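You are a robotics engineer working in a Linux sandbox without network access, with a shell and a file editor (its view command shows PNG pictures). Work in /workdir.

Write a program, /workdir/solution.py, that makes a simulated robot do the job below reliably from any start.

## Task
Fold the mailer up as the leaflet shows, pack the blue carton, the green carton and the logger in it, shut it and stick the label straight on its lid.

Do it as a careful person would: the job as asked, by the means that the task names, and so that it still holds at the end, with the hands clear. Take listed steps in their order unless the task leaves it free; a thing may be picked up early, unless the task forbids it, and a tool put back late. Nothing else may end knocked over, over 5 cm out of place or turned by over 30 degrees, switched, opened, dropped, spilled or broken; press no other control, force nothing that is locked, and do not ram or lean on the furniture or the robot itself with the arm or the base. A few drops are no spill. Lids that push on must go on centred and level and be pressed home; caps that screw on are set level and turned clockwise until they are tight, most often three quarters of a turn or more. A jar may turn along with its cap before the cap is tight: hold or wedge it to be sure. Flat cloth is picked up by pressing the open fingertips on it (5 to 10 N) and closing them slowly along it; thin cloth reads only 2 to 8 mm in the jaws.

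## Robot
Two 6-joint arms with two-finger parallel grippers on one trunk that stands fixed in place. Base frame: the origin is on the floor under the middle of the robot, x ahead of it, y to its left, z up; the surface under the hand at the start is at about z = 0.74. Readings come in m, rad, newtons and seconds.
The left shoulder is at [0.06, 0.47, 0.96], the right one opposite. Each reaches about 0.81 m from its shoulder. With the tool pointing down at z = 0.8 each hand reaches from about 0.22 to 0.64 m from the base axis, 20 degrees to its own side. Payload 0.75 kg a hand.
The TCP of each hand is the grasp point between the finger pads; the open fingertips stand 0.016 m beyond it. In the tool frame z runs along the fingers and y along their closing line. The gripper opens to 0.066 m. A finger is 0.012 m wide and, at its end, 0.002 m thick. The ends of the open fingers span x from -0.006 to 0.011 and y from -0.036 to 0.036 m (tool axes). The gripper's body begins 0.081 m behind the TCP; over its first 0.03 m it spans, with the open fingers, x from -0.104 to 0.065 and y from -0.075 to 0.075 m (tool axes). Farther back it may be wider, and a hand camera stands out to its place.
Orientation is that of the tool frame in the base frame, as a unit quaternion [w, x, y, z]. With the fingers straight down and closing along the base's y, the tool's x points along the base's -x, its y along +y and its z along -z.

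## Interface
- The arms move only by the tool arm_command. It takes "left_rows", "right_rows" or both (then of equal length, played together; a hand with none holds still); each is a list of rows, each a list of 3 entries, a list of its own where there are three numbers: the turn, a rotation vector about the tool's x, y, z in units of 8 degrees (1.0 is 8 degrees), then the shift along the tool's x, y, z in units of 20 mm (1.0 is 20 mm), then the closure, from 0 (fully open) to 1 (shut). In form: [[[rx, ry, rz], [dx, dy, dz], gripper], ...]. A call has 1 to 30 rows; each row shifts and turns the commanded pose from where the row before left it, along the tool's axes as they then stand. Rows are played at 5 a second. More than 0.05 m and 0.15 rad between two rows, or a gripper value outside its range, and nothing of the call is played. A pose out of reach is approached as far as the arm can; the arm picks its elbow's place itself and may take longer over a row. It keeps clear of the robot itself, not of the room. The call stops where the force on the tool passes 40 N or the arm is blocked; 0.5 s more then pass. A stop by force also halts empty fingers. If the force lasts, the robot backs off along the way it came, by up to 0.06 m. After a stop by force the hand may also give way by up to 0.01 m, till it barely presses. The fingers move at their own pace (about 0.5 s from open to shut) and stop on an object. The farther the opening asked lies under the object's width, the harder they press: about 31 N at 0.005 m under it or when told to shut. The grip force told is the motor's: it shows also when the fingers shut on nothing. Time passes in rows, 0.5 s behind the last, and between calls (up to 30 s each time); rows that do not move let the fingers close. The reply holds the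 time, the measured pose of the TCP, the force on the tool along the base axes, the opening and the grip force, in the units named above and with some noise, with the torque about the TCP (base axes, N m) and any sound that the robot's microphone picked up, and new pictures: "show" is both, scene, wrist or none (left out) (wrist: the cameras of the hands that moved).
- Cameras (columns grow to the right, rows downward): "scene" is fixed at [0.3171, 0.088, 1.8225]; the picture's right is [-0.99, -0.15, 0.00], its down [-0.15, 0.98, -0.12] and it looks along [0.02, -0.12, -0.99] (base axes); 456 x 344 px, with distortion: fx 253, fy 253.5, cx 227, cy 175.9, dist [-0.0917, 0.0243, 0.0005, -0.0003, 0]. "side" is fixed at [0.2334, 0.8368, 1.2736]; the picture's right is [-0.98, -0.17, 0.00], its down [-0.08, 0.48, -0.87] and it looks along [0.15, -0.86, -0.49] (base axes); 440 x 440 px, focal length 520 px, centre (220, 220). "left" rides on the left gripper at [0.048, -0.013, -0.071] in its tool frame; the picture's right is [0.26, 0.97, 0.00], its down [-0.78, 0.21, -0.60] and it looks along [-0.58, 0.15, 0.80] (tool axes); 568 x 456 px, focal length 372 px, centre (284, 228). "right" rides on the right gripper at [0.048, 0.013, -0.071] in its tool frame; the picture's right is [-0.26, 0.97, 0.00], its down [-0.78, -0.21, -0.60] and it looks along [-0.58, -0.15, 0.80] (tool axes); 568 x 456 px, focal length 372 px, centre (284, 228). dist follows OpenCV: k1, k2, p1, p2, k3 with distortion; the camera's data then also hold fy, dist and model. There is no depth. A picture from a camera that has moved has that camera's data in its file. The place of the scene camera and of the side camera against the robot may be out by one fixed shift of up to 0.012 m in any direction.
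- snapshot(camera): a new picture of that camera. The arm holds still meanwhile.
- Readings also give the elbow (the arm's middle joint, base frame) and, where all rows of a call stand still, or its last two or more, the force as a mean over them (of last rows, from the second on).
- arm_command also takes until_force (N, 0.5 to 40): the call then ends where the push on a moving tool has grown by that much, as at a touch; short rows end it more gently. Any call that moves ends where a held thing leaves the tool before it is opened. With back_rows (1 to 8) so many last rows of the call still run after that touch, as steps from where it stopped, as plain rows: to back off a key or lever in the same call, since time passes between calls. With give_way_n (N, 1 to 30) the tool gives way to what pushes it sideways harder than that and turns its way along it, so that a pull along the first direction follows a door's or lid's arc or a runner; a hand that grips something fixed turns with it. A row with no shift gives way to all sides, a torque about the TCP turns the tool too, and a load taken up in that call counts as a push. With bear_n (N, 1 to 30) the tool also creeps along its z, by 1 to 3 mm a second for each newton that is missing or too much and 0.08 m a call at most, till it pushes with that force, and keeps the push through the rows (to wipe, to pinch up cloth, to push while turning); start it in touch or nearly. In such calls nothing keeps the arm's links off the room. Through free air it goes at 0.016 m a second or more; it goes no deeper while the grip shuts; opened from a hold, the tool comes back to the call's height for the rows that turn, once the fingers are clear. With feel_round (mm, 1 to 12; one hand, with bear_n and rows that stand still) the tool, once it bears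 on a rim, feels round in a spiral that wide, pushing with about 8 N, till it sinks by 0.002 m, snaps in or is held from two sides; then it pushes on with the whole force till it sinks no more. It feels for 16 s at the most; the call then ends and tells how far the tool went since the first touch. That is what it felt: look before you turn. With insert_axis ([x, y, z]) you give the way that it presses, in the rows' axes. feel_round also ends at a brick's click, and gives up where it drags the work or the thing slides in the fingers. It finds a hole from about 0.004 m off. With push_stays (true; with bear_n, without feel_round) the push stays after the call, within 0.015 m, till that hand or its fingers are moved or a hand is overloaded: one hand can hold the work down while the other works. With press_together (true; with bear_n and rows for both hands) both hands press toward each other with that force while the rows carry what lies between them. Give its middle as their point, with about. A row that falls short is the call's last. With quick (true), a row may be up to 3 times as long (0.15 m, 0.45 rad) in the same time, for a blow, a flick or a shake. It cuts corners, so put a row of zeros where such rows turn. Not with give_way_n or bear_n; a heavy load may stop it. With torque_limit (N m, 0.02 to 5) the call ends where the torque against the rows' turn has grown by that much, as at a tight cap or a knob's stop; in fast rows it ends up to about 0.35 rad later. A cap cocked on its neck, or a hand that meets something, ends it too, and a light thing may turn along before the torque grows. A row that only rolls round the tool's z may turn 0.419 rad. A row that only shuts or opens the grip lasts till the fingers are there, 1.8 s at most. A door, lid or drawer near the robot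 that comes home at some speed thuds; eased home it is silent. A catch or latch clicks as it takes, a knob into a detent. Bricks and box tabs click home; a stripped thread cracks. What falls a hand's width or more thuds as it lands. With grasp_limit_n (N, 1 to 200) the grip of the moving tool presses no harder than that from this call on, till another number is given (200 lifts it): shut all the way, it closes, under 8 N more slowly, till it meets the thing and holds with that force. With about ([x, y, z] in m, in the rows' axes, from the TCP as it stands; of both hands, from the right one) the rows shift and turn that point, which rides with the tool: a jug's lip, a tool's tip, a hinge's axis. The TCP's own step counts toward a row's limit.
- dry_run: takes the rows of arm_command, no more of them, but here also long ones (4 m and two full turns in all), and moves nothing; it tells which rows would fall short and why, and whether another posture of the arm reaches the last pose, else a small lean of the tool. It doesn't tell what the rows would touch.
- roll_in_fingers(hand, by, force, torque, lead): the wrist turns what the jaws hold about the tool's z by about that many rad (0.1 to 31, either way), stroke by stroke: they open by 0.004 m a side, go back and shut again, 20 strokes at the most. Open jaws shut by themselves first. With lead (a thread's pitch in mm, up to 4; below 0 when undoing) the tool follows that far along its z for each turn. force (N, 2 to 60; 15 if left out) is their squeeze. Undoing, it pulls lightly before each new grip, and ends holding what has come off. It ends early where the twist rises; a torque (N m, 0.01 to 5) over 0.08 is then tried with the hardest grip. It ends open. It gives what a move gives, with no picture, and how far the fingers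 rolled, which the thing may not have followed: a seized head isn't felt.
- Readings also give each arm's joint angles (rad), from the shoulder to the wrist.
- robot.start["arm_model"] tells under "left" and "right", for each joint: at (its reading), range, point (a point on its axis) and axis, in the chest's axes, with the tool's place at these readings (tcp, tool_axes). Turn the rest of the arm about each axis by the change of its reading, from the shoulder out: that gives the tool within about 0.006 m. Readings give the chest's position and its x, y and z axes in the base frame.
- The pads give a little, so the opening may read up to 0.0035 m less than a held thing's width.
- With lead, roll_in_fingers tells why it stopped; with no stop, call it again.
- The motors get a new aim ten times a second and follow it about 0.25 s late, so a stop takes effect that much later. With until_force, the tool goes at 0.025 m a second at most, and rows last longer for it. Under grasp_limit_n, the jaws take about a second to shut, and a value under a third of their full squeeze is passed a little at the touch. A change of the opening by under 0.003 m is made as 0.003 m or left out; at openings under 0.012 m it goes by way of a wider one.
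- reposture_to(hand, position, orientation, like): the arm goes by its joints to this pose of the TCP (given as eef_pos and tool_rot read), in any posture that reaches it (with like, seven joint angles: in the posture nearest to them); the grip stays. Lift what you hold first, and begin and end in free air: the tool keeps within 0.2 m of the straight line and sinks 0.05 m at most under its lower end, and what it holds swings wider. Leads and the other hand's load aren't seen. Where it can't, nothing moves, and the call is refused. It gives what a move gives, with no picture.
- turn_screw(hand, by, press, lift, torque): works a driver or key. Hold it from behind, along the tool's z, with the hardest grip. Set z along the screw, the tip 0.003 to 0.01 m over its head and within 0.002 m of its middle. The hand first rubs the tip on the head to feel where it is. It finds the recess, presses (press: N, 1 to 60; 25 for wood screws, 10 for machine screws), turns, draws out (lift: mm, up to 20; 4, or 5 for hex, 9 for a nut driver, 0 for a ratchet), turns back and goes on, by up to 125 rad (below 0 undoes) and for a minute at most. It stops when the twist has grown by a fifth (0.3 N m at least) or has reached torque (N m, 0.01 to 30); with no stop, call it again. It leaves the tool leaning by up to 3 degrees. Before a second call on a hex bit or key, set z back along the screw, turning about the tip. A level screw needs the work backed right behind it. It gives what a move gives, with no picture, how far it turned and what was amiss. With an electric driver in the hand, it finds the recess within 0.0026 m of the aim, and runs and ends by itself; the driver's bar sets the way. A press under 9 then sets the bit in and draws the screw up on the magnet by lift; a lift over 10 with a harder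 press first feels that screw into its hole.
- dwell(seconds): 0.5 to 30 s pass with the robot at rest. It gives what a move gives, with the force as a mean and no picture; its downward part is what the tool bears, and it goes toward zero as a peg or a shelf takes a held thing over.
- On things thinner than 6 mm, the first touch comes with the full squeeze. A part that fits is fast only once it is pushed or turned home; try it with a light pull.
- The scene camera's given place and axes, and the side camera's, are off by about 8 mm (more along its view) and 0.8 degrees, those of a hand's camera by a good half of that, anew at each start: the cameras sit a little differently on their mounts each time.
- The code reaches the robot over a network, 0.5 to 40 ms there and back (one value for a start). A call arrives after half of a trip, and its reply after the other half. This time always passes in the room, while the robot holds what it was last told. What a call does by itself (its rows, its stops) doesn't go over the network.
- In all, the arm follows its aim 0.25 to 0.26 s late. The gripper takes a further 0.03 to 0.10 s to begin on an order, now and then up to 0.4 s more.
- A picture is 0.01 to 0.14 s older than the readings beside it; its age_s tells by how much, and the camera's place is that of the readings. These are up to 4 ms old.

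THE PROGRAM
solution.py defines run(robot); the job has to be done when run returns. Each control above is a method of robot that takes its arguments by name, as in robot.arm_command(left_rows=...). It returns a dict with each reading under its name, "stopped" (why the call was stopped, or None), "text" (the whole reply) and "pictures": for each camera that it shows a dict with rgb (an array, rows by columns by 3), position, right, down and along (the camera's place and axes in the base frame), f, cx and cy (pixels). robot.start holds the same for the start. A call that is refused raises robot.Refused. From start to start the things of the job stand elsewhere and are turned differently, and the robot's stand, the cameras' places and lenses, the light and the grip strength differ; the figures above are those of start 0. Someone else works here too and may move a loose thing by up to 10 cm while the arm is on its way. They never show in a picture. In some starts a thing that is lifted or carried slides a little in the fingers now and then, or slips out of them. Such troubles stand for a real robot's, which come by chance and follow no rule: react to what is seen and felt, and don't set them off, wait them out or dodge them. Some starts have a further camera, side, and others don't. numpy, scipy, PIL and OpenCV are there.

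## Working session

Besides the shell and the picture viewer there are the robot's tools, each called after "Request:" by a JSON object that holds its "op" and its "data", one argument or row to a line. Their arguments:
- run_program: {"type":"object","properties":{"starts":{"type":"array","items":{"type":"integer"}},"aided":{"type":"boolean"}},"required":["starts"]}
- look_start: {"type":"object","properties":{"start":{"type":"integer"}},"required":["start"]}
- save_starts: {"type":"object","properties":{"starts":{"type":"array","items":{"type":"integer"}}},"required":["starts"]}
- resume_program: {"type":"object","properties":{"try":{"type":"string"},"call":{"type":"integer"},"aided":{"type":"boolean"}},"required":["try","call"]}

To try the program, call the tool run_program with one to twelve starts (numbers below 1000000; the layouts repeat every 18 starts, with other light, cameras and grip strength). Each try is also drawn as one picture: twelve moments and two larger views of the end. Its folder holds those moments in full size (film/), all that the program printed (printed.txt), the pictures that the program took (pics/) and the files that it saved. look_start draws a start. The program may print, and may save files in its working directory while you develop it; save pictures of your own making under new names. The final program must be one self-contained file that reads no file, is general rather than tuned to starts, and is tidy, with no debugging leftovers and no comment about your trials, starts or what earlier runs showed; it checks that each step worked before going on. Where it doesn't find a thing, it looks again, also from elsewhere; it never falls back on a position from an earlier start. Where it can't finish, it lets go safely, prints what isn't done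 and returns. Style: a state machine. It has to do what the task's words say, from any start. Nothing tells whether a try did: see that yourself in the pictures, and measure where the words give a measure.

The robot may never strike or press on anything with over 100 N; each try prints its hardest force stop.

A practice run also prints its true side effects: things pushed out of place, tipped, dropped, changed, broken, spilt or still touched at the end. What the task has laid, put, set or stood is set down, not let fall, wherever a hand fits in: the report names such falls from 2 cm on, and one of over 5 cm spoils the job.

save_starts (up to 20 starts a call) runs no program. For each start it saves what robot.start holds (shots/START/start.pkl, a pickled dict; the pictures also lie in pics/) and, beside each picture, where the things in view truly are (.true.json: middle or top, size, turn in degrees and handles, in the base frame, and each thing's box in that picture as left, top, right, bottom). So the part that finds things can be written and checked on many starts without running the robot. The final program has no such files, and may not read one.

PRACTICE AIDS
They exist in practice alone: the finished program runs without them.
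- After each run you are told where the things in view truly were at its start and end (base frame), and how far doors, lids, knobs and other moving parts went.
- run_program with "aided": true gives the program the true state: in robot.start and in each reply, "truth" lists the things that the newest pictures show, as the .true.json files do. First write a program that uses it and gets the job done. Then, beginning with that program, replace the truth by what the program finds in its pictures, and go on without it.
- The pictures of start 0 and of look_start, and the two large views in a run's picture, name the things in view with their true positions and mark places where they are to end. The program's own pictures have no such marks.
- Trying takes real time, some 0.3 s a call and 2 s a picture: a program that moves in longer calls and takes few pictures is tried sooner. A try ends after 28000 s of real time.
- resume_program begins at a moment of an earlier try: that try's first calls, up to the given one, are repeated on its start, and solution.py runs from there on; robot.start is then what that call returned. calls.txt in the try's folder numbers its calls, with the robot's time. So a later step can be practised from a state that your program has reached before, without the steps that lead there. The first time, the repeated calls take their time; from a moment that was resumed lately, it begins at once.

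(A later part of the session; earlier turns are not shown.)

```bash
cd /workdir/dev; cat p4_plan.py; sed -n 1,290p p5_job.py
```

```text
# ---------------------------------------------------------------- planning

def reach_to(hand, at, tilt, opening=0.0, finger=0, push=(0, 0, 0)):
    """A hand's pose in a thing's frame, from millimetres, degrees and newtons.

    at is the place of one fingertip (finger 1 or -1) or of the middle between them (0). tilt is the lean to
    the hand's own side, the lean toward the robot, the spin about the fingers and, if any, a further swing
    toward the robot. v counts toward the hand's own side, so the same numbers serve both hands.
    """
    mirror = np.diag([1.0, SIDE[hand], 1.0])
    outward, back, spin, swing = (*tilt, 0)[:4]
    R = mirror @ rot(Y, -swing) @ rot(X, -outward) @ rot(Y, -back) @ DOWN @ rot(Z, spin) @ mirror
    tip = mm(2.3, SIDE[hand] * finger * (opening / 2 + 1), TIP * 1000)
    return Pose(mirror @ mm(*at) - R @ tip, R, opening / 1000, mirror @ push)


def placed(pose, place):
    """A pose in the frame of a thing at that place, given in the base frame."""
    R = rot(Z, place[2])
    return Pose(origin(place) + R @ pose.p, R @ pose.R, pose.opening, R @ pose.push)


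def shifted(pose, *shift):
    return Pose(pose.p + mm(*shift), pose.R, pose.opening)


def turned(pose, point, turn):
    return Pose(point + turn @ (pose.p - point), turn @ pose.R, pose.opening, turn @ pose.push)


def yaw_turns(places):
    return Rotation.from_rotvec(np.radians(places[:, 2:]) * Z).as_matrix()


def spread(points, places):
    """Points in a thing's frame, given in the base frame for each of many places."""
    return points @ yaw_turns(places).transpose(0, 2, 1) + (places * [1, 1, 0] + TABLE * Z)[:, None]


def hand_points(opening):
    """Points on the fingers, the gripper's body and its two cameras, in the tool frame."""
    def grid(xs, ys, zs):
        return np.stack(np.meshgrid(xs, ys, zs), -1).reshape(-1, 3)

    half = opening * 500
    fingers = [grid(xs, (-half - thick, half + thick), z)
               for xs, thick, z in (((-3, 8), 2, 16), ((-14, 13), 16, -14), ((-26, 20), 32, -50))]
    return np.vstack(fingers + [grid((-35, 20), np.linspace(-75, 75, 7), (-81, -108, -135)),
                                grid((-108, -70), (-25, 25), (-84, -135)), grid(65, (-28, 28), (-71, -111)),
                                grid((-35, 35), (-35, 35), (-180, -230))]) / 1000


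class Room:
    """What stands round the mailer: how far a point is from it, and where on the table a step fits in."""

    def __init__(self, arms, taken, label):
        cells = table_cells()
        local = np.abs((cells - label.p) @ label.R - mm(*FEEDER_AT))[..., :2]
        feeder = (local < mm(*FEEDER[:2]) / 2).all(-1) | (np.abs((cells - label.p) @ label.R)[..., :2] < mm(*LABEL[:2]) / 2 + 0.006).all(-1)
        self.arms = arms
        self.layers = [(TABLE + height, CELL * cv2.distanceTransform((~mask).astype(np.uint8), cv2.DIST_L2, 5))
                       for height, mask in ((0.042, taken), (0.08, feeder), (0.13, taken & (cells[..., 0] > 0.62)))]

    def gap(self, points, cells=True):
        shape = np.array(self.layers[0][1].shape)
        i, j = np.moveaxis(np.clip(np.round((points[..., :2] - FIRST_CELL) / CELL).astype(int), 0, shape - 1), -1, 0)
        stand = np.maximum(points[..., 0] - 0.19, points[..., 2] - 0.84)
        return np.min([stand] + [np.maximum(distance[i, j], points[..., 2] - top)
                                 for top, distance in self.layers if cells], 0)

    def crowding(self, points, places):
        """For each place, how near points in the mailer's frame come to other things: 0 is at ease, 1 is at a limit."""
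        return (0.018 - self.gap(spread(points, places)).min(1, initial=1)) / 0.014

    def cost(self, poses, places):
        """For each place of the mailer, how badly the hands' poses fit there."""
        places = np.atleast_2d(places)
        points = np.vstack([hand_points(pose.opening) @ pose.R.T + pose.p for _, pose in poses])
        points = points[points[:, 2] < 0.15]
        points = points[np.unique(np.round(points / 0.008), axis=0, return_index=True)[1]]
        costs = [np.full(len(places), -0.4), self.crowding(points, places) + 0.1]
        for hand, arm in self.arms.items():
            own = [pose for name, pose in poses if name == hand]
            if own:
                p, R = np.array([pose.p for pose in own]), np.array([pose.R for pose in own])
                costs.append(arm.strain(spread(p, places), yaw_turns(places)[:, None] @ R).max(1))
        return np.max(costs, 0)

    def choose(self, rehearsals, place, angles, later=()):
        """Which of the rehearsed acts to do, and where: in this place if one fits, else in the nearest that fits well.

        A place where the later poses fit too is preferred.
        """
        def costs(places):
            own = np.maximum([self.cost(poses, places) for poses in rehearsals], self.crowding(card, places))
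            return own + 0.4 * np.clip(self.cost(later, places) + 0.2, 0, 1.6) if later else own

        card = folded(angles)[::3]
        here = costs(place[None])[:, 0] + 10 * (place[0] < 0.31)
        if here.min() < 0.6:
            return here.argmin(), place
        places = np.stack(np.meshgrid(np.arange(0.32, 0.47, 0.01), np.arange(-0.1, 0.17, 0.01), np.arange(-40, 41, 10)),
                          -1).reshape(-1, 3)
        passing = np.max([self.crowding(card, place + (places - place) * t) for t in (0.2, 0.4, 0.6, 0.8)], 0)
        there = np.hstack([costs(part) for part in np.array_split(places, 16)])
        there += 3 * np.maximum(0, passing - max(0.7, self.crowding(card, place[None])[0]))
        if here.min() < there.min() + 0.25:
            return here.argmin(), place
        way = np.linalg.norm((places - place) / [0.1, 0.1, 60], axis=1)
        k, i = np.unravel_index(np.argmin(4 * there + 0.4 * way + np.abs(places[:, 2]) / 60), there.shape)
        return k, places[i]


# ---------------------------------------------------------------- handling

class Hands(Body):
    """Moves in the mailer's frame, one hand holding it down; they can be rehearsed to choose its place."""

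    def __init__(self, robot):
        super().__init__(robot)
        self.place = self.room = self.holder = self.rehearsed = None
        self.attempt = 0
        self.angles = {name: 0.0 for name in BLANK if name != 'floor'}

    def rolled(self, hand):
        return rolled(self.angles, hand)

    def rehearse(self, act):
        self.rehearsed = []
        act()
        poses, self.rehearsed, self.holder = self.rehearsed, None, None
        return poses

    def drive(self, ways, **options):
        if not self.move(ways, **options):
            raise Setback('a move was stopped')

    def go(self, hand, way, counter=0.7, **options):
        """Take a hand through poses in the mailer's frame, while the holding hand pushes back."""
        if self.rehearsed is not None:
            self.rehearsed += [(hand, pose) for pose in way]
            return
        ways = {hand: way}
        if self.holder and self.holder[0] != hand:
            other, held = self.holder
            if any(pose.push[:2].any() for pose in way) or self.arms[other].push[:2].any():
                ways[other] = [held._replace(push=held.push - counter * pose.push * [1, 1, 0]) for pose in way]
        self.drive({name: [placed(pose, self.place) for pose in poses] for name, poses in ways.items()}, **options)

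    def work(self, hand, way, step=0.006, **options):
        self.go(hand, way, touching=True, step=step, **options)

    def fly(self, goals):
        """Over everything on the table to poses in the base frame."""
        height = max(0.92, TABLE + folded(self.angles)[:, 2].max() + 0.05)
        for _ in range(2):
            if self.travel({hand: goal._replace(opening=0.0) if hand in self.loads else goal
                            for hand, goal in goals.items()}, height):
                return
            if self.holder:
                break
            self.back_off()
        raise Setback('the way is blocked')

    def approach(self, goals):
        if self.rehearsed is None:
            self.fly({hand: placed(goal, self.place) for hand, goal in goals.items()})
        else:
            self.rehearsed += goals.items()

    def hover(self, goals):
        """To poses over the mailer, and a last look at it from there."""
        def arrive():
            self.fly({hand: placed(goals[hand], self.place) if hand in goals else aside(hand) for hand in HANDS})

        if self.rehearsed is not None:
            self.rehearsed += goals.items()
            return
        arrive()
        if not self.confirm(goals):
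            before = self.place
            self.inspect()
            if apart(before, self.place) > 0.012:
                raise Setback('the mailer has moved')
            arrive()

    def hold(self, hand, pose, force=16):
        self.go(hand, [shifted(pose, 0, 0, 11)])
        pressing = pose._replace(push=pose.push - force * Z)
        self.work(hand, [shifted(pose, 0, 0, 0), pressing], step=0.004)
        self.keep(hand, pressing)

    def keep(self, hand, pressing):
        self.holder = (hand, pressing)
        self.arms[hand].planted = self.rehearsed is None

    def release(self):
        (hand, held), self.holder = self.holder, None
        self.arms[hand].planted = False
        clear = shifted(held, 0, 0, 12)
        self.work(hand, [shifted(held, 0, 0, 0), clear, clear._replace(p=clear.p - 0.07 * clear.R[:, 2])], step=0.025)

    def wait(self, seconds=6):
        """A bent crease takes its set within a few seconds."""
        if self.rehearsed is None:
            self.take(self.robot.dwell(seconds=seconds))

    def fingertip(self, hand, finger=0):
        """Where a fingertip is, in the terms of reach_to."""
        arm = self.arms[hand]
        p, R = arm.pose()
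        tip = p + R @ mm(2.3, SIDE[hand] * finger * (arm.width * 500 + 1), TIP * 1000)
        return 1000 * (tip - origin(self.place)) @ rot(Z, self.place[2]) * [1, SIDE[hand], 1]

    def feel(self, hand, finger):
        return 0 if self.rehearsed is not None else self.fingertip(hand, finger)[2]

    def gauge(self, hand, low, high, trouble):
        """The opening in millimetres, which must lie within the bounds."""
        width = (low + high) / 2 if self.rehearsed is not None else self.arms[hand].width * 1000
        if not low <= width <= high:
            raise Setback(trouble)
        return width

    def back_off(self):
        """Ease off, open empty jaws a little and draw both hands back along their fingers."""
        self.holder = None
        self.loads = {hand: pose for hand, pose in self.loads.items() if self.arms[hand].width > pose.opening - 0.008}
        ways = {}
        for hand, arm in self.arms.items():
            arm.planted = False
            p, R = arm.pose()
            eased = Pose(p, R, 0.0 if hand in self.loads else min(OPEN, arm.width + 0.012))
            clear = eased._replace(p=arm.raised(p - 0.04 * R[:, 2], R, p[2] + 0.07)) if p[2] < 0.95 else eased
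            ways[hand] = [eased] * 3 + [clear]
        self.move(ways, touching=True, step=0.015, grasp_limit_n=200)

    def bring(self, acts, later=None):
        """Choose one of the acts, and move the mailer to where that is within reach and clear of the other things."""
        for _ in range(5):
            k, goal = self.room.choose([self.rehearse(act) for act in acts], self.place, self.angles,
                                       self.rehearse(later) if later else ())
            if goal is self.place or self.loads:
                break
            try:
                (self.drag if self.angles['front'] > 55 and self.angles['lid'] < 18 else self.slide)(goal)
            except Setback as setback:
                print(f'moving the mailer: {setback}')
                self.back_off()
            self.inspect()
        return acts[k]

    def easiest(self, choices, goal):
        """Of several sets of poses, the one that fits best here and, as far as may be, at the goal."""
        return min(choices,
                   key=lambda poses: max(0.2, *self.room.cost(list(poses.items()), [self.place, goal]) + [0.15, 0]))

    def slide(self, goal):
        """Press on the flat blank, or on the side walls beside the lowered lid, with both hands and slide the mailer."""
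        shut = self.angles['front'] > 55
        spots = [(0, 91, 59)] if shut else [(u, v, 3.3) for u in (50, 80, 20, 110, 150)
                                            for v in (80, 100, 120) if u < 110 or v < 120]
        tilts = [(22, 5, 0), (22, -6, 0), (12, -6, 0)]
        if goal[0] > self.place[0] + 0.01:     # a finger that is pushed tip first digs in
            tilts = [(18, -18, 0), (20, -12, 0)] + tilts[::-1]
        poses = self.easiest([{hand: reach_to(hand, spot, tilt) for hand in HANDS} for tilt in tilts
                              for spot in spots], goal)
        self.hover({hand: shifted(pose, 0, 0, 80) for hand, pose in poses.items()})
        start, force = self.place, 9

        def at(hand, t, height=0, push=NO_PUSH):
            return placed(shifted(poses[hand], 0, 0, height), start + (goal - start) * t)._replace(push=push)

        self.drive({hand: [at(hand, 0, 11)] for hand in HANDS})
        self.drive({hand: [at(hand, 0), at(hand, 0, 0, -force * Z)] for hand in HANDS}, step=0.004, touching=True)
        ways = {hand: at(hand, 1).p - at(hand, 0).p for hand in HANDS}
        pulls = {hand: 0.5 * force * unit(way) for hand, way in ways.items()}
        length = max(map(np.linalg.norm, ways.values()))
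        for t in np.minimum(1, np.r_[0.003, 0.007, np.arange(0.014, length + 0.02, 0.012)] / length):
            self.drive({hand: [at(hand, t, 0, pulls[hand] - force * Z)] for hand in HANDS}, step=0.005, touching=True)
            for hand, arm in self.arms.items():
                pull = (pulls[hand] + 0.5 * arm.burden()) * [1, 1, 0]
                pulls[hand] = pull * min(1, 0.9 * force / np.linalg.norm(pull))
        self.place = goal
        self.drive({hand: [at(hand, 1, 0, -force * Z), at(hand, 1), at(hand, 1, 70)] for hand in HANDS}, touching=True)

    def drag(self, goal):
        """Pinch the front wall and lead the mailer by it."""
        c, s = cos_sin(self.angles['front'])
        low = 39 if all(map(self.rolled, HANDS)) else 33

        def grip(hand, out=0, opening=30, lift=0):
            at = (-54 - (low + out) * c, 45, 1.4 + (low + out) * s + lift)
            return reach_to(hand, at, (8, (90 - self.angles['front']) / 2, 90), opening)

        hand, = self.easiest([{hand: grip(hand)} for hand in HANDS], goal)
        self.hover({hand: grip(hand, 55)})
        self.go(hand, [grip(hand)], step=0.012)
        self.work(hand, [grip(hand, 0, 0)], rest=3)
        self.gauge(hand, 0.7, 6, 'the front wall is not between the fingers')
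        self.drive({hand: [placed(grip(hand, 0, 0, 1.5), self.place + (goal - self.place) * t)
                           for t in np.linspace(0, 1, 5)]},
                   step=0.01, rest=2)
        self.place = goal
        self.work(hand, [grip(hand, 0, 0), grip(hand)], rest=2)
        self.go(hand, [grip(hand, 60)])


def aside(hand):
    """Drawn back over the robot's own stand, out of the scene camera's way."""
    return placed(reach_to(hand, (145, 235, 250), (0, 0, 80), 66), (0, 0, 0))


def lid_point(lid, along, tuck=0, beyond=0, off=0):
    """(u, z) of a point on the lid, or beyond its far crease on the tuck flap, and off its outer face."""
    c, s = cos_sin(lid)
    point = np.array([54 - along * s, 56.3 + along * c])
    c, s = cos_sin(lid + tuck)
    return point + beyond * np.array([-s, c]) + off * np.array([c, s])


# a point on the panel's edge, the way out, the angle to reach, and the squeeze, press and sideways push in newtons
PRIES = {
    'inner': ((0, 210.6), (0, 1), 36, 10, 18, 0),
    'front': ((-108.8, 75), (-1, 0), 38, 10, 18, 0),
    'tuck': ((263, 40), (1, 0), 25, 11, 24, 3)}
UPRIGHT = np.array([88.5, 86.7])     # lower end walls block an inner wall with their ears, higher ones with their edges


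class Folding(Hands):
    """The acts that fold the mailer."""

    def pry(self, name, hand):
        """Plant one finger on the card, close the other on its edge and tip the hand, so that the panel stays raised."""
        edge, outward, top, squeeze, press, across = PRIES[name.split()[-1]]
        # a crease opened too far traps the planted tip
        top += self.attempt - np.clip(self.angles[name], 0, 10) * (self.attempt > 0)
        spin, finger = (0, -1) if outward[1] else (90, -outward[0])
        at = (*(np.array(edge) - 61 * np.array(outward)), 2.5)

        def pose(lean, width=66, order=66, force=press, lift=0, across=0):
            return reach_to(hand, np.add(at, lift * Z), (lean * outward[1], -lean * outward[0], spin), width, finger,
                            (0, -across, -force))._replace(opening=order / 1000)

        self.hover({hand: pose(0, force=0, lift=75)})
        self.go(hand, [pose(5.5, force=0, lift=14)])
        self.work(hand, [pose(5.5, force=force, lift=3.7) for force in (0, 12)], step=0.004)
        table = self.feel(hand, -finger)
        self.work(hand, [pose(5.5, force=0, lift=6), pose(0, force=0, lift=4), pose(0, force=0), pose(0, force=12)],
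                  step=0.004)
        # the free fingertip just clears the table
        skim = np.degrees((np.clip(self.feel(hand, finger) - table, 2, 3.4) - 0.35) / 61)
        level = skim - 0.5
        self.work(hand, [pose(level), pose(level, 62.5, 62.5)], rest=1)
        level += np.clip(skim - np.degrees((self.feel(hand, finger) - self.feel(hand, -finger)) / 64.5), -0.5, 0.7)
        self.work(hand, [pose(level, 62.5, 62.5), pose(level, 60.5, 52)], rest=4,
                  grasp_limit_n=squeeze + (0, -2, 2)[self.attempt % 3])
        width = self.gauge(hand, 55, 65, 'the finger missed the edge')
        way = [pose(level - t, width - 7 * (1 - cos_sin(t)[0]), 46, across=across)
               for t in (1, 2, 3, 4, 7, top / 2, top)]
        self.work(hand, way, turn=0.04, rest=15)
        eased = way[-1]._replace(push=way[-1].push / 2)
        opened = eased._replace(opening=OPEN)
        self.work(hand, [eased, opened], rest=1)
        self.work(hand, [shifted(opened, 0, 0, 0), shifted(opened, 0, 0, 70)], step=0.025, grasp_limit_n=200)

    def raise_front(self, hand):
        """Sweep the pried front wall up and past upright with a finger's pad."""
        other, start = OTHER[hand], np.clip(self.angles['front'], 12, 70)
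        holder = reach_to(other, (20, 58, 3), (0, 0, 0), 66)

        def pad(u, z, push=(0, 0, 0)):
            return reach_to(hand, (u, 70, z), (25, 7, 90), 66, -1, push)

        def on_edge(angle):
            c, s = cos_sin(angle)
            return pad(-51 - 54.8 * c, 7 + 54.8 * max(0, s - 0.34) * (0.9 if angle < 50 else 0.8),
                       (5, 0, 2 * (angle > 25)))

        def on_face(angle):
            c, s = cos_sin(angle)
            return pad(-54 - 40 * c - 1.4 * s, 1.4 + 40 * s - 1.4 * c + 3 * (angle > 100), (3 * s, 0, 3 * c))

        self.hover({hand: pad(-118, 90), other: shifted(holder, 0, 0, 100)})
        self.hold(other, holder)
        self.go(hand, [pad(-118, 40), pad(-116, 7)])
        self.work(hand, [shifted(on_edge(start), 0, 0, 0)] + [on_edge(a) for a in (start, 32, 42, 55) if a >= start],
                  step=0.004)
        self.work(hand, [on_face(a) for a in (70, 80, 90, 100, 110, 118, 125, 131, 137)])
        self.wait()
        self.go(hand, [pad(-54, 45), pad(-78, 45), pad(-82, 100)])
        self.release()

    def raise_back(self, hand):
        """Carry the lid over by the side edge of its tuck flap; the back wall goes with it."""
        other, start = OTHER[hand], self.angles['back']

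        def edge(angle, out=0, push=0):
            radius, v, lean, swing = (np.interp(angle, (0, 8, 25, 60, 90, 120, 142), row) for row in (
                (186, 186, 184, 182, 176, 170, 165), (74, 66, 54, 52, 52, 52, 52),
                (42, 50, 62, 62, 58, 45, 35), (0, 0, 0, -8, -15, -18, -20)))
            c, s = cos_sin(angle)
            return reach_to(hand, (54 + radius * c, v + out, 1.4 + radius * s), (lean, 0, 0, swing), 66, 1,
```

```bash
cd /workdir/dev; sed -n 291,560p p5_job.py
```

```text
                            (0, -push, 0))

        def sweep(*angles):
            self.work(hand, [edge(a, push=np.interp(a, (8, 30), (2, 0))) for a in angles], step=0.015)

        def under(v, z, push=(0, 0, 0)):
            return reach_to(hand, (240, v, z), (42, 0, 0), 66, 1, push)

        beside = reach_to(other, (-10, 185, 3), (10, 0, -90), 66)
        if start < 25:
            floor = reach_to(other, (-5, 30, 3), (15, 0, -90), 30)
            self.hover({hand: under(92, 90), other: shifted(floor, 0, 0, 110)})
            self.hold(other, floor)
            self.go(hand, [under(92, 10)])
            self.work(hand, [under(90, 2), under(90, 1, (0, 0, -3))], step=0.002)
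            z = np.clip(self.feel(hand, 1), -1.5, 4) + 1
            self.work(hand, [under(90, z), under(74, z), under(74, z, (0, -2, 0))], step=0.004)
            sweep(4, 8, 16, 25, 36, 48, 60, 70, 78)
            self.wait(4)
            sweep(66, 54, 42, 30)
            self.release()
            self.go(other, [shifted(floor, 0, 20 * SIDE[other], 110), shifted(beside, 0, 0, 110)])
        else:
            self.hover({hand: shifted(edge(start - 12, 110), 0, 0, 40), other: shifted(beside, 0, 0, 110)})
            self.go(hand, [edge(start - 12, 70), edge(start - 12)])
        self.hold(other, beside)
        sweep(*(a for a in (40, 50, 60, 70, 80, 90, 100, 110, 120, 130, 141) if a > start - 12))
        self.wait()
        sweep(130, 118, 106, 94, 82, 70, 64)
        self.go(hand, [shifted(edge(64, 138), 0, 0, 20)])
        self.release()

    def fold_ear(self, wall, hand):
        """Push an ear round past its place with a fingertip."""
        back = wall == 'back'
        sign, other = (1 if back else -1), OTHER[hand]
        c, s = cos_sin(self.angles[wall])
        inward, hinge = np.array([-sign * s, 0, c]), np.array([sign * (54 + 24 * c), 92.4, 1.4 + 24 * s])

        def finger(angle, out=0, up=0):
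            c, s = cos_sin(angle)
            at = hinge + np.interp(angle, (0, 90, 150), (41, 38, 34)) * (c * Y + s * inward) + \
                np.interp(angle, (0, 90), (2, 6)) * (s * Y - c * inward) + [0, out, up]
            if not back:
                return reach_to(hand, at, (10, np.interp(angle, (0, 60), (-6, 0)), 90), 0, 1)
            tilt = (np.interp(angle, (25, 60, 90), (30, 16, 12)),
                    np.interp(angle, (0, 30, 60, 100), (0, 4, 12, 17)), 90)
            return reach_to(hand, at, tilt, np.interp(angle, (40, 90), (66, 30)), 1)

        first, peak = (-22, 136) if back else (-50, 132)
        holder = reach_to(other, (-7, 112, 3), (0, 19, 0), 66)
        self.hover({other: shifted(holder, 0, 0, 110), hand: finger(first, 45 if back else 10, 90)})
        self.hold(other, holder)
        self.go(hand, [finger(first, 45, 15), finger(first, 20)] if back else [finger(first, 10)])
        peak += 5 * self.attempt
        self.work(hand, [finger(a) for a in (*range(first, 30, 13), *range(30, peak - 3, 8), peak)], step=0.012)
        self.wait()
        self.work(hand, [finger(a) for a in (120, 105, 90, 75, 58)], step=0.012)
        self.go(hand, [finger(58, 30, 45), finger(58, 35, 80)])
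        self.release()

    def raise_side(self, hand):
        """Slip a finger under the pried side flap and lift it."""
        other = OTHER[hand]

        def under(v, z, push=0):
            return reach_to(hand, (-6, v, z), (32, 0, 0), 66, 1, (0, -push, 0))

        def lift(angle):
            c, s = cos_sin(angle)
            radius = np.interp(angle, (0, 20, 60, 90), (107, 106, 98, 95))
            inward, upward = np.interp(angle, (20, 50), (2, 0)), np.interp(angle, (0, 10), (0, 1.4))
            return reach_to(hand, (-6, 95.8 + radius * c + 1.4 * s, radius * s),
                            (np.interp(angle, (20, 70), (32, 22)), np.interp(angle, (20, 70), (0, 10)), 0),
                            np.interp(angle, (50, 90), (66, 35)), 1,
                            (0, -inward * c - upward * s, upward * c - inward * s))

        holder = reach_to(other, (-10, 45, 3), (0, 3, -90), 40)
        self.hover({other: shifted(holder, 0, 0, 110), hand: under(218, 90)})
        self.hold(other, holder)
        self.go(hand, [under(218, 12)])
        self.work(hand, [under(218, 4), under(204, 4, 1)], step=0.003)
        self.work(hand, [lift(a) for a in (4, 8, 14, 20, 30, 40, 50, 60, 70, 80, 90, 96)])
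        self.wait(5)
        self.go(hand, [reach_to(hand, (-6, v, z), (22, 10, 0), 35, 1)
                       for v, z in ((130, 88), (170, 70), (190, 75), (235, 85), (235, 140))], step=0.012)
        self.release()

    def hold_ears(self, hand, goals):
        """Press on the upper edges of one side's ears till the end walls are seen to stand nearly upright."""
        def on_ears(angles, force, v, lift=0):
            tips = []
            for sign, angle, along in zip((-1, 1), angles, (41, 28)):
                c, s = cos_sin(angle)
                height = 37 + (49.6 - along) * 0.596
                tips.append(np.array([sign * (54 + height * c - along * s), 1.4 + height * s + along * c]))
            (u, z), span = (tips[0] + tips[1]) / 2, tips[1] - tips[0]
            return reach_to(hand, (u, v, z + lift), (20, 0, -85, np.degrees(np.arctan2(span[1], span[0]))),
                            np.linalg.norm(span) - 2, 0, (0, -0.15 * force, -force))

        start, aim = np.array([self.angles['front'], self.angles['back']]), UPRIGHT + 3
        first = (98, 95, 96.5)[self.attempt % 3]
        self.hover({hand: on_ears(start, 0, first + 1, 70)})
        self.go(hand, [on_ears(start, 0, first + 1, 8)])
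        self.work(hand, [on_ears(start + (aim - start) * share, force, v) for share, force, v in (
            (0, 3, first), (0, 4, 85), (0.1, 10, 85), (0.4, 15, 85), (0.8, 18, 85), (1, 18, 85))], step=0.003, rest=1)
        for allowed in (2, 2.8, 3.5):
            self.keep(hand, on_ears(aim, 18, 85))
            lack = UPRIGHT - self.end_walls(OTHER[hand]) if self.rehearsed is None else np.zeros(2)
            if np.abs(lack).max() < allowed:
                return self.approach(goals)
            if lack.max() > 8 or allowed > 3:
                raise Setback('the front and back walls do not come upright')
            aim = aim + np.clip(lack, -3.5, 3.5)
            self.work(hand, [on_ears(aim, 18, 85)], step=0.02, rest=1)

    def hold_wall(self, hand, goals):
        """Hover with one hand over its finished side wall, then hold the mailer down there."""
        holder = reach_to(hand, (-20, 94, 60), (38, 0, 90), 40)
        self.hover({hand: shifted(holder, 0, 16 * SIDE[hand], 72), **goals})
        self.hold(hand, holder, 18)

    def roll_side(self, hand):
        """Stand a side wall up, roll its inner wall over the ears and pinch the two together."""
        other = OTHER[hand]

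        def outside(v, z, push=0):
            return reach_to(hand, (-16, v, z), (30, 10, 0), 52, -1, (0, -push, 0))

        def over(angle):
            c, s = cos_sin(angle)
            radius = np.interp(angle, (0, 90, 120, 160), (38, 38, 40, 43))
            v = np.interp(angle, (20, 100), (95.8, 89.2)) - radius * s + 2.4 * c
            z = np.interp(angle, (20, 100), (62, 56)) + radius * c + 2.4 * s
            lean = np.interp(angle, (70, 90, 120, 150, 160), (30, 25, 10, -4, -10))
            backing = np.interp(angle, (60, 85), (103, 98)) + max(0, -np.tan(np.radians(lean))) * (57 - z)
            opening = np.clip((backing - v) / cos_sin(lean)[0] - 2, 0, 66) if angle > 55 else 52
            push = (0, -3 * max(c, 0) - np.interp(angle, (60, 90, 130), (0, 1.5, 0)),
                    -3 * s - np.interp(angle, (120, 150), (0, 2)))
            return reach_to(hand, (np.interp(angle, (90, 150), (-16, -9)), v, z),
                            (lean, np.interp(angle, (0, 60, 90, 120), (10, 13, 17, 24)), 0), opening, -1, push)

        def pinch(v, z, width, order, force=0):
            return reach_to(hand, (-9, v, z), (-10, 24, 0), width, 1, (0, 0, -force))._replace(opening=order / 1000)

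        def behind(v, z, lean, push=0):
            return reach_to(hand, (-16, v, z), (lean, 17, 0), 66, 1, (0, -push, 0))

        hooked = self.angles[hand + ' top'] + self.angles[hand + ' inner'] > 50
        hold, self.clicks = self.hold_wall if self.rolled(other) else self.hold_ears, 0
        if hooked:
            hold(other, {hand: behind(165, 100, 40)})
            self.go(hand, [behind(165, 50, 40), behind(150, 30, 40)])
            self.work(hand, [behind(128, 35, 40, 1), behind(112, 42, 33, 2), behind(100, 45, 25, 2)])
        else:
            hold(other, {hand: outside(190, 120)})
            self.go(hand, [outside(190, 100), outside(185, 62)])
            self.work(hand, [outside(150, 90), outside(125, 94, 2)], step=0.008)
        self.work(hand, [over(a) for a in (0, 15, 30, 45, *range(60, 161, 10)) if a >= 80 * hooked], counter=0.6)
        self.work(hand, [pinch(*row) for row in ((104, 21, 28, 26), (103, 20, 23, 18), (102, 19, 17, 10),
                                                 (101, 18, 11, 0))], rest=3)
        self.work(hand, [pinch(102, 18, 12, 0), pinch(102, 16, 12, 0, 18)], rest=3, grasp_limit_n=10)
        self.work(hand, [pinch(*row)
                         for row in ((102, 16, 12, 12, 5), (104, 16, 16, 16, 2), (108, 20, 30, 30), (108, 24, 66, 66))],
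                  grasp_limit_n=200)
        # an ear may cling to the finger on it, so hold the floor down while that lifts
        if self.clicks and not self.rolled(other):
            self.work(hand, [pinch(108, 14, 66, 66), pinch(108, 14, 66, 66, 18)], step=0.004)
            self.release()
            self.work(hand, [pinch(108, 24, 66, 66)])
        self.work(hand, [behind(104, 45, 25), behind(114, 44, 33), behind(132, 38, 40), behind(158, 42, 40),
                         behind(165, 100, 40)], step=0.012)
        if self.holder:
            self.release()

    def lock_side(self, hand):
        """Press on a rolled wall's top till its tabs click into the floor."""
        def top(z, force=0):
            return reach_to(hand, (-12, 91, z), (10, 10, 90), 0, 0, (0, 0, -force))

        self.hover({hand: top(110)})
        self.go(hand, [top(67)])
        self.work(hand, [top(58), top(58, 22 + 2 * self.attempt)], step=0.003, rest=2)
        self.work(hand, [top(58), top(120)], step=0.025)

    def fold_wing(self, hand):
        """Pinch a wing of the upright lid and turn it about its crease."""
        name = hand + ' wing'
        R, t = panel_poses({**self.angles, name: 0})['lid']
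        hinge, axis = R @ BLANK[name][1] + t, R @ BLANK[name][2]
        lid = self.angles['back'] + self.angles['lid'] - 90

        def grip(angle, opening=0, up=0):
            u, z = lid_point(lid, 68 + up)
            return turned(reach_to(hand, (u, 113.4, z), (12, 0, 90, lid), opening), hinge, rot(axis, angle))

        start = np.clip(self.angles[name], 0, 90)
        self.hold_wall(OTHER[hand], {hand: grip(start, 40, 60)})
        self.go(hand, [grip(start, 40)], step=0.015)
        self.work(hand, [grip(start)], rest=3)
        self.gauge(hand, 0.7, 6, 'the wing is not between the fingers')
        self.work(hand, [grip(a) for a in np.linspace(start, 152 + 4 * self.attempt, 11)], step=0.025)
        self.wait()
        self.work(hand, [grip(a) for a in (130, 115, 100, 84)] + [grip(84, 25)], step=0.025, rest=2)
        self.go(hand, [grip(84, 25, 60)])
        self.release()

    def fold_tuck(self, hand):
        """Pinch the tuck flap, from the side if it hangs low, and bend it over while the lid leans back."""
        def grip(lid, tuck, opening=0, out=0, push=0):
            u, z = lid_point(lid, 105.4, tuck, beyond)
            pose = reach_to(hand, (u, v, z), (lean, 0, spin, lid + tuck), opening, 0, (push, 0, 0))
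            return pose._replace(p=pose.p - out / 1000 * pose.R[:, 2])

        lid, tuck = self.angles['back'] + self.angles['lid'] - 90, self.angles['tuck']
        lean, spin, v, beyond = (18, 90, 25, 22) if lid + tuck < 50 else (75, -90, 58, 26)
        self.hold_wall(OTHER[hand], {hand: grip(lid, tuck, 44, 60)})
        self.go(hand, [grip(lid, tuck, 44)], step=0.015)
        self.work(hand, [grip(lid, tuck)], rest=3)
        self.gauge(hand, 0.7, 6, 'the tuck flap is not between the fingers')
        self.work(hand, [grip(lid + (-33 - lid) * t ** 1.2, tuck + (96 - tuck) * t ** (1 + max(0, lid) / 20),
                              push=min(4, 8 * t))
                         for t in np.linspace(0, 1, 7)[1:]], step=0.012)
        self.wait()
        self.work(hand, [grip(-25, 80), grip(-12, 54), grip(-12, 54, 25)], step=0.015, rest=2)
        self.go(hand, [grip(-12, 54, 25, 56)])
        self.release()

    def shut_lid(self, hand):
        """Lead the lid down with a finger on the tuck flap, squeeze the flap in behind the front wall, and press the lid home."""
        def astride(lid, tuck, on_tuck=0, on_lid=0, squeeze=True, off=0):
            near, far = lid_point(lid, 105.4, tuck, 33, 1.4 + off), lid_point(lid, 80, off=1.4)
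            span = far - near
            push = -on_tuck * np.array(cos_sin(lid + tuck)) - on_lid * np.array(cos_sin(lid))
            swing, opening = (np.degrees(np.arctan2(span[1], span[0])),
                              np.linalg.norm(span) - 2) if squeeze else (0, 55)
            return reach_to(hand, (near[0], 25, near[1]), (10, 0, 90, swing), opening, -1, (push[0], 0, push[1]))

        def on_lid(lid, swing, force, off=0):
            (u, z), (c, s) = lid_point(lid, 80, off=1.4 + off), cos_sin(lid)
            return reach_to(hand, (u, 25, z), (10, 0, 90, swing), 50, 1, (-force * c, 0, -force * s))

        def tuck_in():
            self.hold_wall(OTHER[hand], {hand: astride(lid, tuck, squeeze=False, off=35)})
            self.go(hand, [astride(lid, tuck, squeeze=False, off=8)])
            self.work(hand, [astride(lid + (44 - lid) * t, tuck + (max(tuck, 66) - tuck) * t, 3, squeeze=False)
                             for t in np.linspace(0.2, 1, 5)], step=0.007)
            self.work(hand, [astride(*row)
                             for row in ((44, 72, 4), (44, 80, 5), (44, 90, 5, 1), (45, 104, 6, 2), (46, 118, 6, 2))],
                      step=0.005, rest=2)
            self.work(hand, [astride(*row, 5, 3) for row in ((52, 119), (58, 119), (63, 116), (68, 110))],
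                      step=0.005, rest=2)
            return [on_lid(68, 38, 3)]

        lid, tuck = self.angles['back'] + self.angles['lid'] - 90, np.clip(self.angles['tuck'], 45, 80)
        if lid < 18:
            way = tuck_in()
        elif lid + tuck < 132:     # a lid that has taken a set no longer bears against the squeeze
            return self.fold_tuck(hand)
        else:
            way = [on_lid(lid, 10, 0, 8)]
            self.hold_wall(OTHER[hand], {hand: on_lid(lid, 10, 0, 60)})
        self.work(hand, way + [on_lid(*row) for row in ((68, 10, 3), (75, 5, 4), (83, 0, 4), (90, 0, 5), (91, 0, 8))],
                  step=0.005)
        self.wait()
        self.work(hand, [on_lid(90, 0, 0), on_lid(90, 0, 0, 80)], step=0.02)
        self.release()
```

```bash
cd /workdir/dev; sed -n 1,320p p6_run.py
```

```text
# ---------------------------------------------------------------- packing and labelling

BERTHS = {'blue carton': 1, 'green carton': -1, 'logger': 0}     # left, right and between them
LABEL_AT = (1.3, -20, 57)
STIFF, BITE = 30, 14     # the label's end that stays straight, and how much of it the pads take
# where a hand's camera searches its side
STATIONS = ((0.38, 0.35), (0.3, 0.46), (0.5, 0.42), (0.48, 0.18), (0.3, 0.18))


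def relative(thing, to):
    return Thing((thing.p - to.p) @ to.R, to.R.T @ thing.R)


def absolute(thing, to):
    return Thing(to.p + to.R @ thing.p, to.R @ thing.R)


def carrying(held, p, R, opening=0.0):
    """The hand's pose that brings a held thing to a position, in millimetres, and an orientation."""
    R = R @ held.R.T
    return Pose(mm(*p) - R @ held.p, R, opening / 1000)


def item_grip(size):
    """Where an item sits in the hand that takes it by its long sides, leaning back."""
    depth = 9 if size[2] < 19 else 11 if size[2] < 25 else 13
    return relative(Thing(np.zeros(3), np.eye(3)), reach_to('left', (0, 0, size[2] / 2 - depth), (0, 15, 180)))


def label_tool(pitch, turn):
    """The hand's orientation to the label, with its pads pitched down and its fingers turned in the pads' plane."""
    pads = rot(Y, pitch)
    return frame(pads @ rot(Z, turn) @ X, -pads @ Z)


def pinch_label(label, pitch, turn, opening, back=0, up=0, ahead=0):
    """The hand astride the label's free end, its pads pitched down; as it closes, the lower pad rises and bends the end up."""
    pads, R = rot(Y, pitch), label_tool(pitch, turn)
    gap = max(opening - 2, 0)
    below = np.clip((pads @ [BITE, 0, gap])[2] - 1, 0, 7)
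    c, s = cos_sin(max(0, pitch - np.degrees(np.arctan2(gap, BITE))))
    tip = mm(STIFF * (1 - c) - LABEL[0] / 2 + ahead, 0, STIFF * s - below + up) + pads @ mm(BITE, 0, 0)
    return Pose(label.p + label.R @ (tip - R @ mm(2.3, opening / 2, TIP * 1000 + back)), label.R @ R, opening / 1000)


class Packing(Folding):
    """The acts that fill and label the mailer."""

    def __init__(self, robot):
        super().__init__(robot)
        self.things, self.sizes = {}, dict(ITEMS, label=LABEL)
        self.grip = self.label_at = None

    def aim_camera(self, hand, target, distance, tilt):
        arm = self.arms[hand]
        R = reach_to(hand, (0, 0, 0), tilt).R
        p = target - R @ (arm.mount[0] @ unit([0, -0.2, 1]) * distance + arm.mount[1])
        return Pose(arm.raised(p, R, 0.86), R, OPEN)

    def watch(self, hand, at, distance):
        """A pose in the mailer's frame from which the hand's camera looks at a point from the side."""
        R = reach_to(hand, at, (28, -16, 92)).R
        mount = self.arms[hand].mount
        return Pose(mm(*at) - R @ (mount[0] @ unit([0, -0.25, 1]) * distance + mount[1]), R, OPEN)

    def spot(self, name, picture):
        """Note where the label or an item lies, if the picture shows it."""
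        found = find_label(picture) if name == 'label' else find_item(picture, name)
        if found:
            self.things[name], self.sizes[name] = found
        return bool(found)

    def search(self, name, hand):
        """Look for a thing where it was last seen, then all over this hand's side of the table, then over the other."""
        stations = [(hand, self.things[name].p)] if name in self.things else []
        stations += [(side, np.array([x, SIDE[side] * y, TABLE + 0.04])) for side in (hand, OTHER[hand])
                     for x, y in STATIONS]
        for side, target in stations:
            self.fly({side: self.aim_camera(side, target, 0.33, (-5, 0, 65)), OTHER[side]: aside(OTHER[side])})
            if self.spot(name, self.look(side)):
                return
        raise Trouble(f'the {name} is nowhere to be seen')

    def cramped(self, pose):
        """By how much a hand comes too near the robot's stand."""
        return 0.008 - self.room.gap(hand_points(pose.opening) @ pose.R.T + pose.p, False).min()

    def nudge(self, name, by):
        """Put two fingertips behind an item and push it so many millimetres away from the robot's stand."""
        hand, item, size = 'left', self.things[name], np.array(self.sizes[name])
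        behind = np.min((size[:2] / 2 + 12) / np.maximum(np.abs(item.R[0, :2]), 0.01)) + 0.4 * (size[2] - 7)
        start = placed(reach_to(hand, (-behind, 0, BOARD[2] + 7), (0, -22, 0), 20), (*item.p[:2], 0))
        self.fly({hand: shifted(start, 30, 0, 100)})
        self.drive({hand: [shifted(start, 20, 0, 60), shifted(start, 0, 0, 26), start,
                           shifted(start, by + 7, 0, 0), shifted(start, by, 0, 0), shifted(start, by, 0, 70)]},
                   step=0.005)
        self.things[name] = item._replace(p=item.p + mm(by, 0, 0))

    def lower(self, hand, pose):
        """Straight down to a pose under the hand; to any other, over everything and with the other hand drawn back."""
        p, R = self.arms[hand].aimed()
        if np.linalg.norm((pose.p - p)[:2]) < 0.02 and np.linalg.norm(pose.R - R) < 0.3:
            self.drive({hand: [pose]}, step=0.012)
        else:
            self.fly({hand: pose, OTHER[hand]: aside(OTHER[hand])})

    def stays(self, name, hand):
        """Whether a hand's camera, or failing that a search, shows a thing to lie where it lay."""
        before = self.things[name]
        if not self.spot(name, self.look(hand)):
            self.search(name, hand)
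        change = relative(self.things[name], before)
        return np.linalg.norm(change.p) < 0.012 and abs(change.R[1, 0]) < 0.2

    def hindered(self, hand, lag):
        """Whether the hand has stayed so many millimetres above where it was sent."""
        return self.rehearsed is None and self.arms[hand].pose()[0][2] > self.arms[hand].aimed()[0][2] + lag / 1000

    def fetch(self, name):
        """Come down over an item, seeing on the way that it lies where it was expected, then grip it and lift it."""
        hand = 'left'

        def grips(lift, opening):
            item = self.things[name]
            return [carrying(item_grip(self.sizes[name]), 1000 * item.p + lift * Z, item.R @ rot(Z, half), opening)
                    for half in (0, 180)]

        def grip(lift, opening):
            return min(grips(lift, opening), key=lambda pose: np.linalg.norm(pose.R - chosen.R))

        def in_place(lift):
            self.lower(hand, grip(lift, 66))
            return self.stays(name, hand)

        for _ in range(6):
            chosen = min(grips(0, 60), key=lambda pose: max(0, self.arms[hand].strain(pose.p, pose.R))
                         + 20 * max(0, self.cramped(pose)))
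            if in_place(85):
                lack = next((by for by in range(0, 80, 4) if self.cramped(shifted(grip(0, 60), by, 0, 0)) <= 0), 80)
                if lack:
                    self.nudge(name, lack + 6)
                elif in_place(28):
                    break
        else:
            raise Setback(f'the {name} cannot be gripped where it lies')
        width = self.sizes[name][1]
        narrow = width + (9, 5, 14)[self.attempt % 3]
        self.lower(hand, grip(22, narrow))
        for lift in (8, 4, 0):     # opening wide at each depth pushes a close neighbour out of the way
            self.drive({hand: [grip(lift + 4, narrow)] * 2 + [grip(lift, narrow)] * 2 + [grip(lift, 66)]}, step=0.004,
                       touching=True, rest=2)
            if self.hindered(hand, 3):
                raise Setback(f'a finger has come down on the {name} or its neighbour')
        self.drive({hand: [grip(0, 0)]}, touching=True, rest=3)
        self.gauge(hand, width - 5, width + 2, f'the {name} is not between the fingers')
        self.loads[hand] = grip(0, width)
        self.drive({hand: [grip(30, 0)]}, step=0.01)

    def sight_held(self, hand, name, held, camera, shifts, turns):
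        """Where a carried thing sits in the hand."""
        tool, near = Thing(*self.arms[hand].pose()), camera == hand
        size = np.subtract(self.sizes[name], 1.3 * near)     # from so near, rounded edges make it look smaller
        thing, share = fit_box([self.look(camera)], name, size, absolute(held, tool), shifts, turns,
                               (70, 40) * near + (24, 14, 8, 5, 3))
        if share < 0.3:
            self.put_back()
            raise Setback(f'the {name} is not seen to sit in the fingers')
        return relative(thing, tool)

    def pack(self, name):
        """Carry an item over and lower it to the floor; by a side wall the hand leans in, to keep its finger off the wall."""
        hand, side = 'left', BERTHS[name]
        if self.rehearsed is None and hand not in self.loads:
            self.fetch(name)
        _, width, height = self.sizes[name]
        held, R = item_grip(self.sizes[name]), rot(X, 12 * side)

        def at(lift, opening=0, u=1):
            return carrying(held, np.array([u, 33 * side or -2.5, CARD * 1000 + lift])
                            + R @ [0, side * width / 2, height / 2], R, opening)

        self.hover({hand: at(95, u=-20), 'right': self.watch('right', (0, -20, 40), 0.38)})
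        self.go(hand, [at(72)], step=0.012)
        self.gauge(hand, width - 5, width + 2, f'the {name} has slipped out of the fingers')
        if self.rehearsed is None:
            held = self.sight_held(hand, name, held, hand, (10, 1, 4), (0.5, 6, 1))
        self.go(hand, [at(66), at(36)], step=0.008)
        for lift in (22, 10, 0):
            self.work(hand, [at(lift)], step=0.003, rest=1)
            if self.hindered(hand, 6):
                lift += 5
                break
        self.work(hand, [at(lift), at(lift, width + 6)], rest=3)
        if self.rehearsed is None:
            del self.loads[hand]
        self.go(hand, [at(lift + 25, width + 6)], step=0.008)
        self.go(hand, [at(60, width + 6, -4), at(105, width + 6, -22)])

    def label_grip(self):
        """The flattest pitch of the pads, and their turn, with which the hand gets at the label."""
        def cost(grip):
            poses = [pinch_label(self.things['label'], *grip, *row) for row in rows]
            gap = min(self.room.gap(hand_points(pose.opening) @ pose.R.T + pose.p, False).min() for pose in poses)
            strain = self.arms['right'].strain(np.array([pose.p for pose in poses]),
                                               np.array([pose.R for pose in poses])).max()
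            return max(0.4, (0.014 - gap) / 0.01, strain) + grip[0] / 60 + abs(grip[1]) / 150

        rows = [(66, 30, up) for up in (45, 28, 12, 0)] + [(66,), (34,), (22,)] + [(0, 0, up)
                                                                                   for up in range(0, 106, 21)]
        return min(((pitch, turn) for pitch in range(52, 73, 2) for turn in range(-30, 31, 5)), key=cost)

    def peel_label(self):
        """Pinch the label's free end and draw it off the feeder."""
        hand, ahead = 'right', (-1.5, 0.5, -3.5, 2, -1.5)[self.attempt]

        def pinch(opening, back=0, up=0):
            return pinch_label(self.things['label'], *self.grip, opening, back, up, ahead)

        def in_place(up):
            self.lower(hand, pinch(66, 30, up))
            return self.stays('label', hand)

        for _ in range(4):
            self.grip = self.label_grip()
            if in_place(45) and in_place(12):
                break
        else:
            raise Setback('the label does not stay where it is seen')
        self.lower(hand, pinch(66, 30, 12))
        self.drive({hand: [pinch(66, 30), pinch(66)]}, step=0.006)
        self.drive({hand: [pinch(opening) for opening in (*range(62, 5, -4), 0)]}, touching=True, rest=4)
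        if self.arms[hand].width > 0.004:
            self.drive({hand: [pinch(opening) for opening in (22, 34, 66)] + [pinch(66, 30), pinch(66, 30, 45)]},
                       step=0.008, touching=True)
            raise Setback("the label's end has not come flat between the pads")
        self.loads[hand] = pinch(0)
        self.drive({hand: [pinch(0, 0, up) for up in (10, 25, 50, 105)]}, step=0.006, touching=True)

    def stick_label(self):
        """Set the label's far edge on the lid, lay the rest down, and draw the finger out from under it."""
        hand, other, pitch = 'right', 'left', 48
        (u, v, z), half, limp = LABEL_AT, LABEL[0] / 2, LABEL[0] - STIFF
        if self.rehearsed is None and hand not in self.loads:
            self.peel_label()
        tool = label_tool(pitch, self.grip[1])
        hanging = tool.T @ rot(Y, pitch + 5)
        held = Thing(mm(2.3, 0, TIP * 1000) + hanging @ mm(half - BITE, 0, 0), hanging)

        def edge(lift, ahead=0, opening=0):
            slope = rot(Y, np.degrees(np.arcsin(-(tool @ held.R)[2, 0])))
            at = np.array([u + half + ahead, v, z + lift]) - half * slope @ X - opening / 2 * tool[:, 1]
            return carrying(held, at, slope, opening)

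        def laid(height, back=0, opening=0):
            c, s = cos_sin(pitch + 6)
            return edge(height - limp * s, limp * c - np.sqrt((limp - 0.6) ** 2 - height ** 2) - back, opening)

        def press(lift):
            return reach_to(other, (u + 28, v, z + 1 + lift), (42, -18 + min(0, self.grip[1]) / 4, 60), 0)

        self.hover({hand: edge(30), other: self.watch(other, (u + 20, v, z + 15), 0.27)})
        for lift in (12, 5):
            if self.rehearsed is None:
                held = self.sight_held(hand, 'label', held, other, (6, 3, 1.5), (1.5, 2, 3))
            self.go(hand, [edge(lift)], step=0.006)
        self.work(hand, [edge(0)] + [laid(height) for height in (42, 34, 25, 16, 8, 1)], step=0.002)
        if self.rehearsed is None:
            del self.loads[hand]
        self.go(other, [press(60)])
        self.hold(other, press(0), 8)
        self.work(hand, [laid(1, 0, 14)], rest=2)
        self.work(hand, [laid(0, 28, 14)], step=0.003)
        self.go(hand, [shifted(laid(0, 33, 14), 0, 0, 50)])
        self.release()

    def smooth_label(self, hand):
        """Press the label down all over."""
        u, v, _ = self.label_at

        def dab(across, opening, lift, force=0):
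            at = (u, SIDE[hand] * (v + across), LABEL_AT[2] + 1.5 + lift)
            return reach_to(hand, at, (22, 0, 90), opening, 0, (0, 0, -force))

        self.hover({hand: dab(0, 12, 60)})
        for across, opening in ((0, 12), (0, 64), (-19, 64), (-19, 12), (19, 12), (19, 64)):
            self.go(hand, [dab(across, opening, 8)], rest=1)
            self.work(hand, [dab(across, opening, *row) for row in ((0, 0), (0, 7), (0, 7), (0, 0), (8, 0))],
                      step=0.004)
        self.go(hand, [dab(19, 64, 60)])
        self.smoothed = self.rehearsed is None

    def put_back(self):
        """Set whatever a hand carries down where it was taken."""
        for hand, pose in list(self.loads.items()):
            self.fly({hand: shifted(pose, 0, 0, 60)})
            self.drive({hand: [shifted(pose, 0, 0, 2)._replace(opening=0.0)]}, step=0.006, touching=True)
            opened = shifted(pose, 0, 0, 2)._replace(opening=pose.opening + 0.016)
            del self.loads[hand]
            self.drive({hand: [opened] * 3 + [shifted(opened, 0, 0, 70)]}, step=0.012, touching=True)


# ---------------------------------------------------------------- the job

State = namedtuple('State', 'name acts done outcomes tries later audible', defaults=[[{}], 4, None, False])
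SURVEY = ((60, 90, 0.30, (0, 0, 0)), (30, 110, 0.24, (10, -20, -35)), (70, 60, 0.30, (18, -8, 80)),
          (40, 60, 0.25, (45, -25, 0)), (20, 100, 0.24, (5, -20, 115)))


class Job(Packing):
    """The states of the job, and the looking that tells whether each is reached."""

    def __init__(self, robot):
        super().__init__(robot)
        self.pictures, self.smoothed = [], False

    def find_blank(self):
        """Look for the flat blank from above, with the hands drawn back, or else spread wide."""
        for goal in (aside, lambda hand: shifted(aside(hand), 100, 300 * SIDE[hand], 0)):
            self.fly({hand: goal(hand) for hand in HANDS})
            picture = self.look('scene')
```

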